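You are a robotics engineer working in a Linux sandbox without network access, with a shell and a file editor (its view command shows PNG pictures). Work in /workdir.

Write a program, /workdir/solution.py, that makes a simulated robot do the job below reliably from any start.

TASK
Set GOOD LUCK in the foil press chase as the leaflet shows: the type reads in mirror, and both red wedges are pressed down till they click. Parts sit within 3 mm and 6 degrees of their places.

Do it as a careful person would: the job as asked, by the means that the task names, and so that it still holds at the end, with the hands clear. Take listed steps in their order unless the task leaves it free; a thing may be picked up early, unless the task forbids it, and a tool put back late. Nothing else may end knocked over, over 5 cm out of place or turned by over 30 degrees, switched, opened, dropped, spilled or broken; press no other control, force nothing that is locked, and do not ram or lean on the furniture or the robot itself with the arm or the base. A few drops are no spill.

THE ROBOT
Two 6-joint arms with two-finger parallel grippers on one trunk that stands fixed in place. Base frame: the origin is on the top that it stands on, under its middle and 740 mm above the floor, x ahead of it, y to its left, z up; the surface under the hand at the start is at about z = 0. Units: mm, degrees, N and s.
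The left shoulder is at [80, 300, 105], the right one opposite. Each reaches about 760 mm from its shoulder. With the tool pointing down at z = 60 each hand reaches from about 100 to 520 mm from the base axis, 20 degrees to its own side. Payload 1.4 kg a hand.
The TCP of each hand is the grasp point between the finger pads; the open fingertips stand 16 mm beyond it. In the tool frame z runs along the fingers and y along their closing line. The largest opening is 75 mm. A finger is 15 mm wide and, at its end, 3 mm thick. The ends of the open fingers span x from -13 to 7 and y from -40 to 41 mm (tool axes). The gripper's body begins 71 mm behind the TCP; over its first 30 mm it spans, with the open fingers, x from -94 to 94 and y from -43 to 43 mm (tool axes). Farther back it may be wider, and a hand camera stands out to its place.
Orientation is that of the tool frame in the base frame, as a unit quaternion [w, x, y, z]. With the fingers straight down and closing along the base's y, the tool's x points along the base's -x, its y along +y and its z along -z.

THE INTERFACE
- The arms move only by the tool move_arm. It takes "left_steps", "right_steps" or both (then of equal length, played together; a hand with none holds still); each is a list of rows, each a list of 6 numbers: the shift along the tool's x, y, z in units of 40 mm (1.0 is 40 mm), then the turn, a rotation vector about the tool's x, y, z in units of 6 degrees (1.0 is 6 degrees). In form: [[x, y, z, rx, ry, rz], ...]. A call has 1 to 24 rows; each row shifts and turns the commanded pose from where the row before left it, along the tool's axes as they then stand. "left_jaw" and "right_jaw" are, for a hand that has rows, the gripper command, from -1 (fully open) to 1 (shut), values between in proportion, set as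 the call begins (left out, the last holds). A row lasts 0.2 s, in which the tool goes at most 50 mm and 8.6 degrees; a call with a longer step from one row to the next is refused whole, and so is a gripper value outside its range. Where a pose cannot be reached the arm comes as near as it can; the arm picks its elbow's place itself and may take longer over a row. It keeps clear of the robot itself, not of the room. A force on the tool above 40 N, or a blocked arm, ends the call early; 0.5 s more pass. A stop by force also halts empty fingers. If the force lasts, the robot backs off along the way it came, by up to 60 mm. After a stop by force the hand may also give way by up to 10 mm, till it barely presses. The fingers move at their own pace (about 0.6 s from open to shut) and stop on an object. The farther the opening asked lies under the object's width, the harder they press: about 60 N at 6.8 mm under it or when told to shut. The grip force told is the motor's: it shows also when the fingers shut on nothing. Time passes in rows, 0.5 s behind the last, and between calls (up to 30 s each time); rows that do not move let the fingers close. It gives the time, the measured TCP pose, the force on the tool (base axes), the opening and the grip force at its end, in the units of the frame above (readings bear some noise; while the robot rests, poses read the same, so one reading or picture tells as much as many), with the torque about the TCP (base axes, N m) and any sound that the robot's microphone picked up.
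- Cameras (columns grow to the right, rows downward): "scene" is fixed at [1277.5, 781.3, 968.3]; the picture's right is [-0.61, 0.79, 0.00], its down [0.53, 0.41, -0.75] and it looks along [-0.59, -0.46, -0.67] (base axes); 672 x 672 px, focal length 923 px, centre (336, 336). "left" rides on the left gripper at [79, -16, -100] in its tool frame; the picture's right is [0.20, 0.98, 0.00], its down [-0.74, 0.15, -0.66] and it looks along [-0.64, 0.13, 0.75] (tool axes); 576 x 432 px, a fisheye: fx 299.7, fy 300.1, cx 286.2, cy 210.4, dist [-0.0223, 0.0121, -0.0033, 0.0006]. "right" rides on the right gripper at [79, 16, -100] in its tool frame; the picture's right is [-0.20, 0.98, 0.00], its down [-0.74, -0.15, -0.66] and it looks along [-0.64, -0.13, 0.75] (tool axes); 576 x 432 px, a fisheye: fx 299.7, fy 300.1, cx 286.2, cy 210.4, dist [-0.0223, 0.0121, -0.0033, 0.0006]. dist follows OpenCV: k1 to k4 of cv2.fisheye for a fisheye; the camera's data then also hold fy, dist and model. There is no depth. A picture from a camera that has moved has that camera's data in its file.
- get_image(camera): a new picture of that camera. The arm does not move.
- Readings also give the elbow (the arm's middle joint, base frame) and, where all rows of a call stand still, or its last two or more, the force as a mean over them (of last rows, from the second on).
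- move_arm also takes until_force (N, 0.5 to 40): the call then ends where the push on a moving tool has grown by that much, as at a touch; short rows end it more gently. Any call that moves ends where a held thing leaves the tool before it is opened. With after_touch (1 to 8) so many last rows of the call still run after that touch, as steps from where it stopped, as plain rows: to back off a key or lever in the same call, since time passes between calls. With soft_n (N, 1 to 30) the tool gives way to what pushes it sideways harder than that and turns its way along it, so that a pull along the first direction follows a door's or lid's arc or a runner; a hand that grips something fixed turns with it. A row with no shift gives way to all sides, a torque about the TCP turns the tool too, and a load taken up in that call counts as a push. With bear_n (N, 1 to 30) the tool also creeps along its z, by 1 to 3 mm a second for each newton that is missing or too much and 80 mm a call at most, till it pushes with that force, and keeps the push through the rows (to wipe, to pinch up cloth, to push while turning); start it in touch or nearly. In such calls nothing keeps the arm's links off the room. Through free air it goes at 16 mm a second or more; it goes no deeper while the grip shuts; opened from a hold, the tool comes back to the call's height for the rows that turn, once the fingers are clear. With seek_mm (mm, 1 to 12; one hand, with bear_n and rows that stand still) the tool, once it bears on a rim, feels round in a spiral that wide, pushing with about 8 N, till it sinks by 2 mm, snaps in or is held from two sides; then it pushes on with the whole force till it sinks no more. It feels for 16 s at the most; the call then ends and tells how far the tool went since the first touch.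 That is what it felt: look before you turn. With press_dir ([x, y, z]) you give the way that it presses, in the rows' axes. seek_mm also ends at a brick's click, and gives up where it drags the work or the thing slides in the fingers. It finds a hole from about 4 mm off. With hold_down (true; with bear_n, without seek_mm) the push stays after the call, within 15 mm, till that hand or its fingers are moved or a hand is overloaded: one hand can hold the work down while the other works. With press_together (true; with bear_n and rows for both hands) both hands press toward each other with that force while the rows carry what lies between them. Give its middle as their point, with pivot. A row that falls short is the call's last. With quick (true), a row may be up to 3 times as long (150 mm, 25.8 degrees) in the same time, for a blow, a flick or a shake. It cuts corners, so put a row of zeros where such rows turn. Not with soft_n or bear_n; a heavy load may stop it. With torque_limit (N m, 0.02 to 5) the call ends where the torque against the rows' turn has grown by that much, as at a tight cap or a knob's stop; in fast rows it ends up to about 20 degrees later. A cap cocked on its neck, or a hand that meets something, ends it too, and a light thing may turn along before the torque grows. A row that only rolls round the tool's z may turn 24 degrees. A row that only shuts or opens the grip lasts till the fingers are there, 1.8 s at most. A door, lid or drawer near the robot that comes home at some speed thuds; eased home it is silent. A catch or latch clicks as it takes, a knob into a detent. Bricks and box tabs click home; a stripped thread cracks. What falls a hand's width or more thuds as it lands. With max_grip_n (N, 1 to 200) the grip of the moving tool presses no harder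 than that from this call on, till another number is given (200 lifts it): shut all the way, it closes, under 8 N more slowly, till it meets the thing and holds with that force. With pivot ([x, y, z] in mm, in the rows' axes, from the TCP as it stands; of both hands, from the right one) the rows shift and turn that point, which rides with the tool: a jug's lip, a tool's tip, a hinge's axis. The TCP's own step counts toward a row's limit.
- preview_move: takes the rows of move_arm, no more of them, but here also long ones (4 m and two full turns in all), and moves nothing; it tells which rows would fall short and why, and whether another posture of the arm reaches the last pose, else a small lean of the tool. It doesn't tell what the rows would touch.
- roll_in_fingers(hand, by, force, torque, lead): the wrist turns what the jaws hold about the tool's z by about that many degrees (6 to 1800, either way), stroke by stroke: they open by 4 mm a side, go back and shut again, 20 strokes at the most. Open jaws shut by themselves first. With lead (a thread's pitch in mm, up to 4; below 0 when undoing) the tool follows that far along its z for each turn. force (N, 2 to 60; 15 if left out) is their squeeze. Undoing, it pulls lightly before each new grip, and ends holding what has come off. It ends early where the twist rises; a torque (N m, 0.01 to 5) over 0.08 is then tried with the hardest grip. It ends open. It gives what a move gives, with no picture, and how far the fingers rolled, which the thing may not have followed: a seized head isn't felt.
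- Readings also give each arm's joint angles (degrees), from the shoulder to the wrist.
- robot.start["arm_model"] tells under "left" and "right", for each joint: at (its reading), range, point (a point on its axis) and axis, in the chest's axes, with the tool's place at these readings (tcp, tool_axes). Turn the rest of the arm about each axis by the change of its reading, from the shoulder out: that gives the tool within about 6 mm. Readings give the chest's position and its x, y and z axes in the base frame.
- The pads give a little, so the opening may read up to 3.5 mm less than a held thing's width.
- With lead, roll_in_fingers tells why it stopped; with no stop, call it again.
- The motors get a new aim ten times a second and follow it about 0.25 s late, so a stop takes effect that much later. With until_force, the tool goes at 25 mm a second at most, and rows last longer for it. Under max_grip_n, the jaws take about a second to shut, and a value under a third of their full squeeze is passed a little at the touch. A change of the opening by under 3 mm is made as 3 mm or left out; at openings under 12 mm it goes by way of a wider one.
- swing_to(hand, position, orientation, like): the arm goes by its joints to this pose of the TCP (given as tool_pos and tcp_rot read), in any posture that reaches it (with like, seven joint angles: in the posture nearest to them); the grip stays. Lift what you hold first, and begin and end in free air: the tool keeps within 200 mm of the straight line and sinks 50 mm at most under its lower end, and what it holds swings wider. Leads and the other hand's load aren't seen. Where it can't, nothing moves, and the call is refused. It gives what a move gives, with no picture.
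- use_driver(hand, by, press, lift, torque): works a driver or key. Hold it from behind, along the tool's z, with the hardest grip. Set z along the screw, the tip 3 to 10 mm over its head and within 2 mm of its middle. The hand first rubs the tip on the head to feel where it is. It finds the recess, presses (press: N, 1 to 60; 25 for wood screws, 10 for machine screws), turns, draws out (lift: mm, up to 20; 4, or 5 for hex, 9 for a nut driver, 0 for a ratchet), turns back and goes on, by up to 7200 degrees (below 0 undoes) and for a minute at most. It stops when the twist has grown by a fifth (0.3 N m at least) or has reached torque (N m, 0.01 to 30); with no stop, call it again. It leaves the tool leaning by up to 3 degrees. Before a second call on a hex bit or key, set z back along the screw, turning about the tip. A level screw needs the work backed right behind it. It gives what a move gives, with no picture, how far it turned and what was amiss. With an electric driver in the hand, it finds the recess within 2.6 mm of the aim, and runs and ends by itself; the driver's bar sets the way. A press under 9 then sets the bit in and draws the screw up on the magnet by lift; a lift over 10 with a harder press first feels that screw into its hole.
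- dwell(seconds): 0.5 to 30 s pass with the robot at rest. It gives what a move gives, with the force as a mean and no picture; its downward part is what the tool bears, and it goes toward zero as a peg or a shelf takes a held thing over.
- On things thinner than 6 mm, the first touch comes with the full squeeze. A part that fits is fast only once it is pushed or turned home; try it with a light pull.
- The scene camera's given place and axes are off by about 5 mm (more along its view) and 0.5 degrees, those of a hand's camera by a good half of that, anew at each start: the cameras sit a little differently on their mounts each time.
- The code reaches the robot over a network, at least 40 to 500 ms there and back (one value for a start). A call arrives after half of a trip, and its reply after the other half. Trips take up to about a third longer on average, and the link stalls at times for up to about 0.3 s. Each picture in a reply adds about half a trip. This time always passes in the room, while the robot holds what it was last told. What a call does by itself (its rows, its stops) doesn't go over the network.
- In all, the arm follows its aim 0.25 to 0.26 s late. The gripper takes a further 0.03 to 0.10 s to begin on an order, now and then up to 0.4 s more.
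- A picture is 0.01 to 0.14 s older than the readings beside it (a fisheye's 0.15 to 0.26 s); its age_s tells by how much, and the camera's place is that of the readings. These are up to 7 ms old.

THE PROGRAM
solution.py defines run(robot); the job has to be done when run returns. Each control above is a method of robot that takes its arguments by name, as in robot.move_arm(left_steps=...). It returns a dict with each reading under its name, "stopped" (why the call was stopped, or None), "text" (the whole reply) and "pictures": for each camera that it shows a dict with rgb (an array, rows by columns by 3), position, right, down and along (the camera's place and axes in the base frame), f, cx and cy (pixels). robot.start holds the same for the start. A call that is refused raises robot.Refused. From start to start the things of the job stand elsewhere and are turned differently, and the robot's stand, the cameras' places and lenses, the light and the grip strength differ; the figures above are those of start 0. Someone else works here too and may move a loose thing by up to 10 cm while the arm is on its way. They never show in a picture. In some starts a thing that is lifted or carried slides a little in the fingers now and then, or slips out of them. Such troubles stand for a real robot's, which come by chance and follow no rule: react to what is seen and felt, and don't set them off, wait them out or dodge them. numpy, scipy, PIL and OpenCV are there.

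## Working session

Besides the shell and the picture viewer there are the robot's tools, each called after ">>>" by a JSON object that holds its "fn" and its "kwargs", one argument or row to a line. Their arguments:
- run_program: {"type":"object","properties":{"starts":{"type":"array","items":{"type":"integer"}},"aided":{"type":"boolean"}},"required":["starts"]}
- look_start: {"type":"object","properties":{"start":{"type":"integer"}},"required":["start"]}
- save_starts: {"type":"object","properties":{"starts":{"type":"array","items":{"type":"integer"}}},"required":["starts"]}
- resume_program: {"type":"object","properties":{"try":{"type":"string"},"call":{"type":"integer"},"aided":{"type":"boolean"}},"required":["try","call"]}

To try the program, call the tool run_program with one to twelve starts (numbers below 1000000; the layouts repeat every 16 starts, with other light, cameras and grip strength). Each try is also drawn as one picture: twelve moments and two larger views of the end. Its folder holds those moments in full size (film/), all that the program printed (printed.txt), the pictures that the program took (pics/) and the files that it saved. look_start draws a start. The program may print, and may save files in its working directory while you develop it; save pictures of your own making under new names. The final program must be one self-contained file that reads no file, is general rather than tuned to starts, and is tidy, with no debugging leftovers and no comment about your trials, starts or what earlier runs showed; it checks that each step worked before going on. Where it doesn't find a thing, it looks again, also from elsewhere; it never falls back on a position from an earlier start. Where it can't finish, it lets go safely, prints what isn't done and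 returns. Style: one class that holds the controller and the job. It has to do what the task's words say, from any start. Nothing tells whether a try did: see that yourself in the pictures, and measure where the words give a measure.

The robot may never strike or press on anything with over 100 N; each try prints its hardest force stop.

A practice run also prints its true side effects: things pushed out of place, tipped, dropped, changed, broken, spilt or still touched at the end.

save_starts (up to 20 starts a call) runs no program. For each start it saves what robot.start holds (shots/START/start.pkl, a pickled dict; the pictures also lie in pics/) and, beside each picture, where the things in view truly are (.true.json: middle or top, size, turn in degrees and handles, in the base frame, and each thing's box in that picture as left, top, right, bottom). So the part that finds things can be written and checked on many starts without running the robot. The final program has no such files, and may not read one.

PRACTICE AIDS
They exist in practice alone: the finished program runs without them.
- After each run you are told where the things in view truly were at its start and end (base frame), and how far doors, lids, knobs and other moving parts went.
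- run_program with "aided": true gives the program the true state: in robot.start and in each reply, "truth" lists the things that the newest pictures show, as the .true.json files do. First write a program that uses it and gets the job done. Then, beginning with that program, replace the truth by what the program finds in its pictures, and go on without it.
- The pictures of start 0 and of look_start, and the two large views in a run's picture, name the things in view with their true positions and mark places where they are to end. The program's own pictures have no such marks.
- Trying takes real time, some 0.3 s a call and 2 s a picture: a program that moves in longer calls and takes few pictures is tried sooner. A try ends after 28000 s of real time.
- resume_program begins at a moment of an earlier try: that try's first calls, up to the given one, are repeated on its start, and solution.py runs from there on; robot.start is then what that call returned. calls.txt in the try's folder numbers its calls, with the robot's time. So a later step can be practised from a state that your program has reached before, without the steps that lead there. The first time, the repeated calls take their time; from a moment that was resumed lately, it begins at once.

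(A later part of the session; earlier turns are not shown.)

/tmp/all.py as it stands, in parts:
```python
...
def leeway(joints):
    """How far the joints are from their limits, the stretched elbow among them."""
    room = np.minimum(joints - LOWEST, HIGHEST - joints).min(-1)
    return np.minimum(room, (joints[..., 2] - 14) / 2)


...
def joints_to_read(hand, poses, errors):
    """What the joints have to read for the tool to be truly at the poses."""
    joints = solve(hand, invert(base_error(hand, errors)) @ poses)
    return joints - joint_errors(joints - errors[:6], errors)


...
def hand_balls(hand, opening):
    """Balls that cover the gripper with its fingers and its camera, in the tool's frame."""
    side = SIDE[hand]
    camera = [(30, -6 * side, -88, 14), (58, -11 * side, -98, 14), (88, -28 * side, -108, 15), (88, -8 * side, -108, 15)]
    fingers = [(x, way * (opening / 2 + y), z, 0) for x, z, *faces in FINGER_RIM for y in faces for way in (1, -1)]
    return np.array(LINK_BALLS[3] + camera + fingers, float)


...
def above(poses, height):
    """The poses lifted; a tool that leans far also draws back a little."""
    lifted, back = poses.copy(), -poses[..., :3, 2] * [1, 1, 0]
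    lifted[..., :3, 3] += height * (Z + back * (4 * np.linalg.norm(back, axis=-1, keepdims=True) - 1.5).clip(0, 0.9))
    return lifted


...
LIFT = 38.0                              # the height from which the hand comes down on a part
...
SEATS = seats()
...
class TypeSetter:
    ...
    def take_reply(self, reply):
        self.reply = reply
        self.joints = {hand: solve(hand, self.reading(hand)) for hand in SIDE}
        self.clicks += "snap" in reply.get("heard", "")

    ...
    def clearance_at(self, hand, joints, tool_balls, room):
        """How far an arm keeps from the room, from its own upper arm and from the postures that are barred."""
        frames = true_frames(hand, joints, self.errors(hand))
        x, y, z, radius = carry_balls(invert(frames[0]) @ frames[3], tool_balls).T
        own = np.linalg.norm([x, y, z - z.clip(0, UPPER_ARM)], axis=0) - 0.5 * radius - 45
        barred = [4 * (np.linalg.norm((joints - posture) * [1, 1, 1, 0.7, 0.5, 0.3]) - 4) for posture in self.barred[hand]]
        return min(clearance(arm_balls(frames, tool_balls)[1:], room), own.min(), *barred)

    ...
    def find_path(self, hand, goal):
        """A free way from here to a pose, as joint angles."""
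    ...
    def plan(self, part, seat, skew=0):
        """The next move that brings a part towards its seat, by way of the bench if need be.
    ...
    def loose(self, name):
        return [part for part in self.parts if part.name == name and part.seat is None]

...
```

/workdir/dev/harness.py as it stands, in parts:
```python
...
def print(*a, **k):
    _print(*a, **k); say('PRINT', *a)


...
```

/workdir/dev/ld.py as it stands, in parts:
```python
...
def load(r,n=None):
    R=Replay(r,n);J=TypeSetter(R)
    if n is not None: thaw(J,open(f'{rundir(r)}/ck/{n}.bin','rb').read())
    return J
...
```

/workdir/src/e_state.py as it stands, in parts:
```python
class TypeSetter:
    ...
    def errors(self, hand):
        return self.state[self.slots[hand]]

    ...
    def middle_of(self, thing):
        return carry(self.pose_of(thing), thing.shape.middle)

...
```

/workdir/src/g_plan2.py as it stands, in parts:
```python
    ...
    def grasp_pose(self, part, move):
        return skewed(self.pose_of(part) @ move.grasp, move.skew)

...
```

```bash
cd /workdir && cat > /tmp/m.py <<'EOF'
def say(*a,**k): pass
J=load('035_start75',195)
J.robot.n=196
part=J.loose('spacer')[0];print(J.middle_of(part),part.face)
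mv=J.plan(part,SEATS[2][1]);h=mv.hand;goal=above(J.grasp_pose(part,mv),LIFT)
J.take_reply(J.robot.at(197)[2] if J.robot.at(197)[0]=='move_arm' else J.robot.at(196)[2]);print([J.robot.at(k)[0] for k in range(196,201)])
print(h,goal[:3,3],joints_to_read(h,goal,J.errors(h)),J.joints,'barred',J.barred)
balls, room = hand_balls(h, max(J.jaw[h], 25)), J.room(h)
print(J.jaw)
for ht in (0,20,50,80):
    j=joints_to_read(h,above(goal,ht),J.errors(h));print(ht,j,leeway(j),J.clearance_at(h,j,balls,room))
print(J.clearance_at(h,J.joints[h],balls,room))
_c=J.clearance_at
import collections;L=[]
try: J.find_path(h,goal)
except RuntimeError as e: print(e)
EOF
dev/py /tmp/m.py; cp runs/035_start75/film.png dev/m0.png
```

```text
[ 183.41 -199.18    6.  ] 1
['move_arm', 'preview_move', 'preview_move', 'preview_move', 'preview_move']
left [ 184.94 -157.85   54.26] [ 70.31  17.71 112.46   0.64  73.26 -14.43] {'left': array([-12.09,  -0.49,  99.67,  80.95,  89.9 ,  -0.16]), 'right': array([-10.58,  -2.48, 101.1 ,  79.42,  91.31,  -0
{'left': 75.0, 'right': 32.1}
0 [ 70.31  17.71 112.46   0.64  73.26 -14.43] 49.2292017008567 15.460952225536051
20 [ 69.51  13.36 113.14   4.49  72.66 -14.99] 49.56994241374862 35.46122618434305
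50 [ 68.21   7.23 113.19  10.86  71.68 -15.91] 49.59492978342625 47.660644349543134
80 [ 66.75   1.75 112.07  17.82  70.6  -16.95] 49.0353840491406 58.37851330926219
55.191755004815434
no free way
```

View /workdir/dev/m0.png

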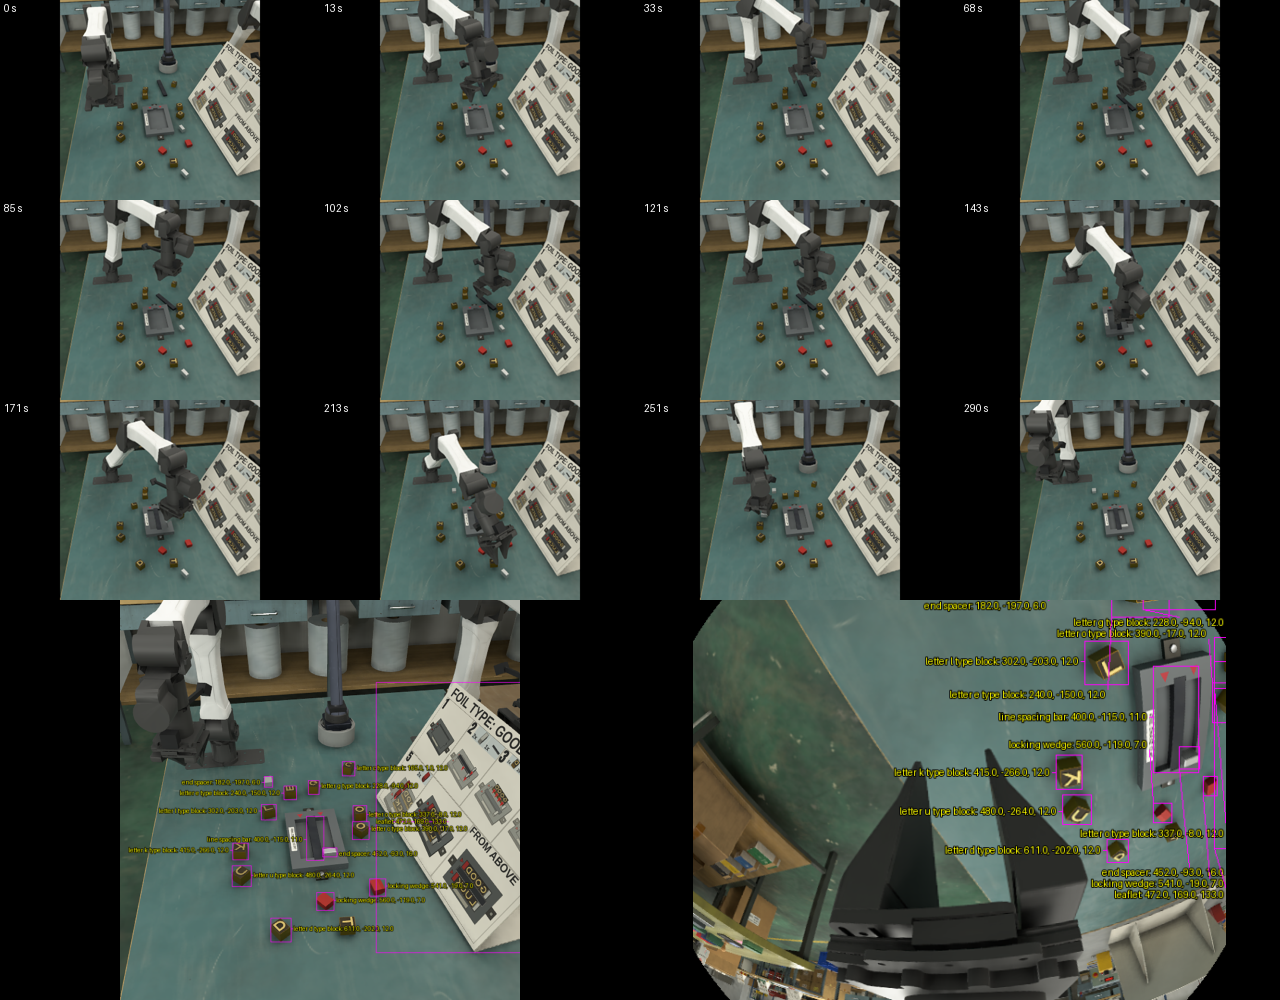

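```bash
cd /workdir && f(){ grep -v 'read_side None\|< survey\|> survey\|> recover\|> plan' runs/$1/trace.txt | grep -A$3 "^\[$2\] !!" | cut -c1-165; }; f 035_start65 37 50 | tail -n 49 | awk 'NR<26 || NR>44';  echo; f 035_start75 31 44 | tail -n 43
```

```text
  [41] look left [211.1  41.1 128.5]h75 C L wedge O spacer   0.5s
    fallen? [254.  31.] None 3.9s
  [44] look left [248.  -30.9 130.4]h75 C L wedge T spacer U D   0.4s
    fallen? [244. -32.] None 4.1s
  [46] look left [215.8 141.6 131. ]h90 C - wedge O E L O K   0.5s
    fallen? [244.  58.] None 3.2s
  [49] look left [ 181.8 -143.1   88.8]h60 - - wedge T spacer   0.2s
  [52] look left [270.7  85.9 127.8]h45 C L wedge O E L spacer O K U D   0.8s
    fallen? [246.  38.] (array([254.6,  48. ,  24.4]), 'up', array([-0.09,  0.22,  0.97]), 'face', 0, 0.53, np.float64(0.71)) 3.6s
[52] < plan <left lean -5 seats True n 1 skew 0 goal [234.   0.]> cpu 0.8
[53] 88s > grip <bar> <left lean -5 seats True n 1 skew 0 goal [234.   0.]>
  [56] look left [258.2  48.7  74.7]h106 C - wedge O K U bar* NEW [('spacer', 1, 83, -167)]  0.5s
  [58] look left [257.   48.3  34.5]h105 C -    0.1s
  [61] look left [255.8  47.2  34.5]h105 C -    0.1s
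[62] < grip True cpu 0.9
[63] 107s > insert <bar> [0. 0. 6.]h0 [233.8   0.4   6. ]h90
    held bar True [ 2.4  0.4 -0.3 -0.  -0.1  0.2] 
  [66] look left [231.4  -3.   63. ]h90 C L wedge spacer U bar^  GONE ['spacer'] 0.6s
[66] 109s > enter <bar> [0. 0. 6.]h0 0
    [67] stage bar at [-0.7 -2.9 23.4 -7.3  3.3  0.1] F [1.8 0.8 1.2] open 17.4
    held bar True [ 1.2  0.2  0.2 -0.2  0.1  0.5] 
  [68] look left [233.8  -4.   46.9]h89 C - bar^   0.1s
    [72] stage bar at [-2.1 -3.5 15.4 -8.1  2.7  0.2] F [ 0.2 -0.7  2.1] open 17.4
    [73] stage bar at [ 2.2  0.9 12.1 -8.8  3.9  0.3] F [-2.4 -1.9  0.2] open 17.4
    [74] stage bar at [ 2.3 -0.5  8.3 -8.2  0.3  1.2] F [-1.1 -2.3  0.7] open 17.4
[92] 149s > enter <bar> [0. 0. 6.]h0 2
    [93] stage bar at [-4.6 -4.2 20.9 -7.7  3.   0.3] F [-1.2 -0.5 -1.1] open 17.4
    held bar True [-1.3 -0.1  0.5 -0.1 -1.1 -0.5] 
  [94] look left [232.5  -1.2  45.6]h89 C - bar^   0.1s
    [96] stage bar at [-3.7 -4.5 13.3 -7.9  3.1  0.1] F [ 1.  -0.4 -1.3] open 17.4

  [34] look right [328.7 -31.5  89.3]h180 C L L O O spacer E   1.1s
    fallen? [313. -51.] (array([291.5, -64.3,   4.4]), 'up', array([ 0., -0.,  1.]), 'face', 0, 0.52, np.float64(0.61)) 5.9s
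    fallen? [ 335. -114.] None 4.9s
[34] < plan <right lean 5 seats True n 1 skew 0 goal [ 401. -117.]> cpu 0.6
[34] 47s > grip <bar> <right lean 5 seats True n 1 skew 0 goal [ 401. -117.]>
  [37] look right [292.2 -64.   57.6]h-155 C - K L O E bar NEW [('spacer', 0, 426, -247)]  0.5s
  [39] look right [292.  -63.5  19.5]h-155 C -   GONE ['bar'] 0.1s
[41] < grip False cpu 0.8
  [44] look right [272.4 -87.9 128. ]h-135 C - K U L O O spacer E C NEW [('bar', 0, 292, -64)] GONE ['spacer'] 0.9s
[44] < plan <right lean 5 seats True n 1 skew 0 goal [ 401. -117.]> cpu 0.6
[44] 71s > grip <bar> <right lean 5 seats True n 1 skew 0 goal [ 401. -117.]>
  [47] look right [290.3 -63.7  58.1]h-155 C - K L O E bar NEW [('spacer', 0, 426, -247)]  0.6s
  [49] look right [291.5 -62.8  20.5]h-155 C - bar   0.1s
  [52] look right [291.1 -64.6  17.8]h-155 C - bar   0.1s
[53] < grip True cpu 1.0
  [54] STOPPED stopped in row 6 (right hand): the held thing left the tool; the commanded pose is now the measured one
[54] !! the bar slipped out of the fingers
  [57] look right [273.3 -89.9 130.1]h-135 C - K U L O O spacer E C NEW [('bar', 0, 288, -63)] GONE ['spacer'] 0.9s
[57] < plan <right lean 5 seats True n 1 skew 0 goal [ 401. -117.]> cpu 0.6
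[57] 86s > grip <bar> <right lean 5 seats True n 1 skew 0 goal [ 401. -117.]>
  [60] look right [287.8 -62.9  57.4]h-153 C - K L O E bar   0.4s
  [62] look right [288.4 -62.2  19.4]h-153 C -   GONE ['bar'] 0.1s
[64] < grip False cpu 0.6
  [67] look right [274.1 -87.2 128.3]h-135 C - K U L O O spacer E C NEW [('bar', 0, 288, -63)]  0.8s
[67] < plan <right lean 5 seats True n 1 skew 0 goal [ 401. -117.]> cpu 0.6
[67] 99s > grip <bar> <right lean 5 seats True n 1 skew 0 goal [ 401. -117.]>
  [70] look right [287.2 -62.2  57.6]h-152 C - K L O E bar   0.4s
  [72] look right [287.6 -62.2  20.6]h-152 C -   GONE ['bar'] 0.1s
[74] < grip False cpu 0.6
  [77] look right [273.1 -88.5 128.7]h-135 C - K U L O O spacer E C NEW [('bar', 0, 288, -63)]  0.9s
[77] < plan <right lean 5 seats True n 1 skew 0 goal [ 401. -117.]> cpu 0.6
[77] 111s > grip <bar> <right lean 5 seats True n 1 skew 0 goal [ 401. -117.]>
  [80] look right [288.8 -61.5  58.6]h-153 C - K L O E bar   0.4s
  [82] look right [288.3 -62.7  18.6]h-153 C -   GONE ['bar'] 0.1s
[84] < grip False cpu 0.6
  [87] look right [273.9 -88.8 128.3]h-135 C - K U L O O spacer E C NEW [('bar', 0, 288, -63)]  0.9s
[87] < plan <right lean -0 seats True n 1 skew 0 goal [ 401. -117.]> cpu 0.6
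[87] 124s > grip <bar> <right lean -0 seats True n 1 skew 0 goal [ 401. -117.]>
  [90] look right [290.2 -61.4  59.3]h-152 C - K L O E bar NEW [('spacer', 0, 428, -248)]  0.5s
  [92] look right [288.9 -62.5  20.2]h-153 C - bar   0.1s
[93] < grip True cpu 0.8
[94] 133s > insert <bar> [0. 0. 6.]h0 [ 401.4 -117.2    6. ]h-0
    held bar True [-0.  -0.1  1.2  0.1 -0.5 -0.1] 
```

```bash
cd /workdir && wc -l src/*.py && cat dev/build.py
```

```text
    86 src/a_geom.py
   149 src/b_arm.py
   364 src/c_shapes.py
   192 src/d_vision.py
   185 src/d_vision2.py
   301 src/e_state.py
   169 src/f_motion.py
   133 src/g_plan.py
   304 src/g_plan2.py
   169 src/h_job.py
  2052 total
"""build.py [final] | [exp=FILE] [ck=RUN/ck/N.bin]"""
import sys,glob,base64,os
a=dict(x.split('=') if '=' in x else (x,1) for x in sys.argv[1:])
s=''.join(open(f).read() for f in sorted(glob.glob('/workdir/src/[a-z]_*.py')))
if 'final' not in a:
    s+=open('/workdir/dev/harness.py').read()
    if 'exp' in a: s+='\n\n'+open(a['exp']).read()
    if 'ck' in a: s+=f"\nSTATE={base64.b64encode(open(a['ck'],'rb').read())!r}\nSTATE_CALL={int(os.path.basename(a['ck'])[:-4])}\n"
    else: s+='\nSTATE=None\n'
open('/workdir/solution.py','w').write(s);compile(s,'solution.py','exec');print(len(s.splitlines()),'lines')
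```

```bash
cd /workdir && cat src/h_job.py src/g_plan.py
```

```text
    # ------------------------------------------------------------ the job

    def find_fixtures(self):
        """Finds the chase and the leaflet's stand; the arms draw back if they hide one of them."""
        for hand in SIDE:
            self.find_fingers(self.take_view(hand))
        for swing, roll in ((-12, 40), (-30, 75), (15, 0), (None, None)):
            for camera in ["scene", *self.outlook]:
                missing = [shape for shape in (CHASE, LEAFLET) if not getattr(self, shape.kind)]
                view = missing and self.take_view(camera)
                for shape in missing:
                    fit = find_fixture(view, shape)
                    if fit:
                        setattr(self, shape.kind, self.new_thing(shape.kind, shape, fit.pose))
                        self.note(view, getattr(self, shape.kind), fit)
            if self.chase and self.leaflet and len(self.outlook) == 2 or swing is None:
                break
            for hand, side in SIDE.items():
                self.drive(hand, aimed(hand, swing, *PARKED[1:], roll=-side * roll))
                if hand not in self.outlook:
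                    self.find_fingers(self.take_view(hand))
        if not (self.chase and self.outlook):
            raise RuntimeError("the chase was not found")

    def loose(self, name):
        return [part for part in self.parts if part.name == name and part.seat is None]

    def has_all(self, names=NAMES):
        return all(sum(part.name == name for part in self.parts) >= NAMES.count(name) for name in names)

    def find(self, name):
        """Makes sure that a loose part of this name is on the map. One that was lost is first sought where it was."""
        if name in self.last_seen:
            self.survey(lambda: self.has_all([name]), self.last_seen.pop(name), 70, 8, name)
        if not self.survey(lambda: self.loose(name), self.middle_of(self.chase), 300, 30, name):
            raise RuntimeError("it was not found")
        for part in self.loose(name):
            if name in TYPE and part.face:
                self.inspect(part)

    def inspect(self, part):
        """Looks at a block from all round to read its letter. A toppled one that shows none is turned over as it lies."""
        def is_read():
            if self.knows(part) and part.seen and (part.face or part.where == "chase"):
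                fit = read_side(part.seen, part.name, self.pose_of(part), part.where == "bench",
                                self.neighbours(part, self.middle_of(part)))
                if fit:
                    self.add_part(part.seen, part.name, fit, [part]).sure = True
            return not self.knows(part) or part.sure and not part.face

        facing = place_of(part.shape, self.pose_of(part))[1][2]
        for angle in (0, 180, 90, 270):
            self.survey(is_read, self.middle_of(part), 25, 1, side=turn(Z, facing + angle)[:3, 0])
        if not part.face and not is_read():
            self.forget(part)

    def recover(self):
        """Gets the working hand clear and empty."""
        hand = self.working
        if hand and self.tool(hand)[2, 3] < 50:
            self.rise(hand)
        if hand and self.held[hand]:
            self.put_aside(self.held[hand])

    def advance(self, name, seat):
        """Makes one move that brings a part of this name towards its seat."""
        known = self.loose(name)
        self.find(name)
        for part in [] if known else self.loose(name):
            if self.is_seated(part, seat):
                part.seat = seat
                return
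        if not self.loose(name):
            return
        part, move = self.choose(name, seat)
        if not move:
            self.drag(part)
        elif self.grip(part, move):
            self.misses = 0
            self.rise(move.hand)
            if move.seats:
                self.insert(part, seat, move.goal)
            else:
                self.set_down(part, move.goal)
        else:
            self.misses += 1

    def part_in(self, seat):
        return next((part for part in self.parts if np.array_equal(part.seat, seat)), None)

    def is_set(self, seat):
        part = self.part_in(seat)
        return bool(part) and (part.name != "wedge" or part.clicked)

    def set_part(self, name, seat):
        """Fills a seat, move by move, and starts afresh after a trouble. A wedge has to click, too."""
        clicks, presses, troubles = self.clicks, 0, []
        for _ in range(30):
            part = self.part_in(seat)
            if part and self.clicks > clicks:
                part.clicked = True
            if self.is_set(seat):
                return
            try:
                if troubles:
                    self.recover()
                if part:
                    presses += 1
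                    self.lock(part, (presses - 1) % 3)
                    if presses % 3 == 0 and self.clicks == clicks:
                        part.seat = None
                        raise RuntimeError("it did not click")
                else:
                    self.advance(name, seat)
            except RuntimeError as trouble:
                troubles.append(str(trouble))
                if troubles.count(troubles[-1]) > 3:
                    break
        raise RuntimeError(f"the {name}: " + (", ".join(dict.fromkeys(troubles)) or "it did not get into its seat"))

    def check(self):
        """Looks at the letters and wedges that are set, and tells whether all are still in their seats."""
        parts = [part for part in self.parts if part.seat is not None and part.shape.kind in ("type", "wedge")]
        for part in parts:
            part.seen = None
        self.survey(lambda: all(part.seen for part in parts), self.middle_of(self.chase), 50, 8)
        for part in parts:
            if not part.seen:
                self.forget(part)
            if not part.seen or not self.is_seated(part, part.seat):
                part.seat = None
        return all(part.seat is not None for part in parts)

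    def let_go(self):
        """Leaves both hands empty and clear of the work."""
        for act in (self.recover, lambda: self.park("left"), lambda: self.park("right")):
            try:
                act()
            except (RuntimeError, self.robot.Refused) as trouble:
                print("While drawing back:", trouble)

    def set_type(self):
        """Sets the bar, the spacers and the letters, and sets anew what has been disturbed meanwhile."""
        for _ in range(3):
            for name, seat in SEATS[:-2]:
                self.set_part(name, seat)
            if self.check():
                return
        raise RuntimeError("the type does not stay in its seats")

    def do_job(self):
        try:
            self.find_fixtures()
            self.survey(self.has_all, self.middle_of(self.chase))
            self.set_type()
            for name, seat in SEATS[-2:]:
                self.set_part(name, seat)
            self.check()
        except (RuntimeError, self.robot.Refused) as trouble:
            print("Stopped:", trouble)
        finally:
            self.let_go()
        undone = [name for name, seat in SEATS if not self.is_set(seat)]
        print("Not done: " + ", ".join(undone) if undone else "GOOD LUCK is set, and both wedges have clicked.")


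def run(robot):
    TypeSetter(robot).do_job()
    # ------------------------------------------------------------ searching

    def shown(self, hand, tool):
        """How well the hand's camera would show each point of the bench from this pose, from 0 to 1."""
        view = Record(**{**vars(self.views[hand]), "pose": tool @ self.mount[hand]})
        eye = view.pose[:3, 3]
        clear = sample(self.outlook[hand], pixels_of(view, np.eye(4), BENCH)[None], cv2.INTER_NEAREST)[0] > 0
        clear &= in_range(view, BENCH) & ~is_hidden(eye, BENCH, POLE[:1] + TURRETS, 5)
        clear &= ~self.hidden_by_leaflet(view.pose, BENCH, 5)
        return clear * ((420 - np.linalg.norm(BENCH - eye, axis=1)) / 160).clip(0, 1)

    def survey(self, is_done, centre, spread=220.0, pictures=30, missing=None, side=NONE):
        """Looks over the bench, from the centre outwards and by choice from one side, until is_done() holds."""
        tools = ((hand, aimed(hand, *stand)) for hand in self.outlook for stand in STANDS)
        self.stands = self.stands or [(hand, tool, self.shown(hand, tool)) for hand, tool in tools
                                      if leeway(solve(hand, tool)) > 9]
        stands, wanted = list(self.stands), np.exp(-np.linalg.norm(BENCH - centre, axis=1) / spread)
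        while stands and pictures and not is_done():
            doubtful = sum(np.linalg.norm(BENCH - self.middle_of(part), axis=1) < 30
                           for part in self.parts if part.where == "bench" and not part.sure)
            worth = [shown @ (wanted * (1 + 10 * doubtful)) * np.exp(5 * unit((tool @ MOUNT[hand])[:3, 3] - centre) @ side)
                     / (1 + np.abs(solve(hand, tool) - self.joints[hand]).max() / 200 + 0.5 * (hand != self.working))
                     for hand, tool, shown in stands]
            for index in np.argsort(worth)[::-1]:
                (hand, tool, shown), stands[index] = stands[index], None
                if self.is_free(hand, tool, WIDEST, self.room(hand, parked=True), 15, (0,)):
                    break
            else:
                break
            stands, pictures = [stand for stand in stands if stand], pictures - 1
            try:
                self.travel(hand, tool, WIDEST)
            except RuntimeError:
                continue
            view = self.look(hand)
            if missing and not is_done():
                self.find_fallen(view, missing)
            wanted *= 1 - 0.9 * shown
        return is_done()

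    # ------------------------------------------------------------ planning

    def free_spots(self, part):
        """Places on the bench where a part may be put down to be taken afresh."""
        known = np.array([self.middle_of(thing) for thing in self.parts + [self.chase] if thing.name != "block"])
        room = self.room("left", without=part, parked=True)
        room.planes = room.planes[1:]
        radius = np.linalg.norm(part.shape.size[:2]) / 2 + (10 if part.name == "bar" else 24)
        spots = [spot for spot in BENCH[self.scanned] if np.linalg.norm(known - spot, axis=1).min() < 160
                 and abs(spot[1]) < 390 and clearance(np.r_[spot[:2], 2, radius][None], room) > 0]
        chosen = [self.middle_of(part)] * (part.where == "bench")
        for spot in sorted(spots, key=lambda spot: np.linalg.norm(spot - known[-1])):
            if len(chosen) < 22 and all(np.linalg.norm(other - spot) > 55 for other in chosen):
                chosen.append(spot)
        return chosen

    def is_free(self, hand, tool, opening, room, spare=0.0, heights=(0, 12, LIFT)):
        """Whether an arm keeps clear of everything at this pose and on the way down to it."""
        balls, errors = hand_balls(hand, opening), self.errors(hand)
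        return all(self.clearance_at(hand, joints_to_read(hand, above(tool, height), errors), balls, room) > spare
                   for height in heights)

    def would_reach(self, hand, tool):
        """Whether the robot would let a hand come down to this pose."""
        hover, goal = joints_to_read(hand, np.array([above(tool, LIFT), above(tool, -2)]), self.errors(hand))
        if not is_cramped(hand, goal):
            return True
        self.park(OTHER[hand])
        wide = solve(hand, aimed(hand, min(goal[0], 45), 330, 120))
        if self.allows(hand, np.r_[np.linspace(self.joints[hand], wide, 4)[1:], np.linspace(wide, hover, 5)[1:], [goal]]):
            return True
        self.bar(hand, tool)
        return False

    def hold_costs(self, poses, grasps, usable, least, skew=0):
        """The cost of each hand and grasp at each of a part's poses; infinite where the joints can't."""
        tools = skewed(poses[:, None] @ grasps.poses[usable], skew)
        lean = np.degrees(np.arccos(-tools[..., 2, 2].clip(-1, 1)))
        costs = np.full((len(poses), 2, len(usable)), np.inf)
        for side, hand in enumerate(SIDE):
            low, high = (joints_to_read(hand, at, self.errors(hand)) for at in (tools, above(tools, LIFT)))
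            room = np.minimum(leeway(low), leeway(high))
            cost = 6 + grasps.costs[usable] + (lean / 25) ** 2 + (14 - room).clip(0) / 4 + (low[..., 2] - 130).clip(0) / 5
            costs[:, side, usable] = np.where((room >= least) & (hand in self.outlook), cost, np.inf)
        return costs.reshape(len(poses), -1)

    def plan(self, part, seat, skew=0):
        """The next move that brings a part towards its seat, by way of the bench if need be.

        The part's poses and the holds on it form a graph, in which the cheapest chain is sought."""
        grasps, hands = list_grasps(part.name), list(SIDE)
        rooms = {hand: self.room(hand, part, parked=True) for hand in hands}
        seats = [self.pose_of(self.chase) @ seat @ turn(Z, yaw) for yaw in ((0, 180) if part.name in TWO_WAY else (0,))]
        poses = np.array([self.pose_of(part)] + seats)
        ends = len(poses)

        def hold(column):
            return hands[column // len(grasps.poses)], column % len(grasps.poses)

        @cache
        def fits(row, column, spare=0):
            hand, index = hold(column)
            tool = skewed(poses[row] @ grasps.poses[index], 0 if row else skew)
            opening = grasps.widths[index] + (RELEASE if 0 < row < ends else GAPE + abs(skew) / 2)
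            return self.is_free(hand, tool, opening, rooms[hand], spare)

        costs = np.concatenate([self.hold_costs(poses[:1], grasps, grasps.on_face[part.face], 1.5, skew)]
                               + [self.hold_costs(pose[None], grasps, usable, 4) for pose, usable in zip(seats, grasps.seating)])
        for row, column in np.argwhere(np.isfinite(costs)):
            if not fits(row, column):
                costs[row, column] = np.inf
            elif row and not fits(row, column, 2):
                costs[row, column] += 1.2
        if not np.isfinite(costs[0]).any():
            return None
        costs[0] += self.random.uniform(0, 4 * max(0, self.misses - 1), costs.shape[1])
        if not np.isfinite(costs[0] + costs[1:].min(0)).any():
            faces = sorted({0, part.face} | ({1, 2} if part.face == 5 else set()))
            traits = np.c_[grasps.poses[:, :3, :3].reshape(-1, 9).round(3) + 0.0, grasps.on_face[faces].T,
                           np.isfinite(costs).reshape(2 * ends, -1).T]
            distinct = np.isin(np.arange(len(traits)), np.unique(traits, axis=0, return_index=True)[1])
            for face, spot in product(faces, self.free_spots(part)):
                rests = np.array([lying(part.shape, face, np.r_[spot[:2], yaw]) for yaw in range(0, 360, 15)])
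                detour = np.linalg.norm(spot - self.middle_of(self.chase)) / 400
                costs = np.r_[costs, self.hold_costs(rests, grasps, grasps.on_face[face] & distinct, 7) + detour]
                poses = np.r_[poses, rests]
        links = cheapest_chain(costs, range(1, ends), fits)
        if not links:
            return None
        hand, index = hold(links[0][1])
        return Record(hand=hand, grasp=grasps.poses[index], width=grasps.widths[index], skew=skew,
                      goal=poses[links[1][0]], seats=links[1][0] < ends, count=len(links) // 2)
```

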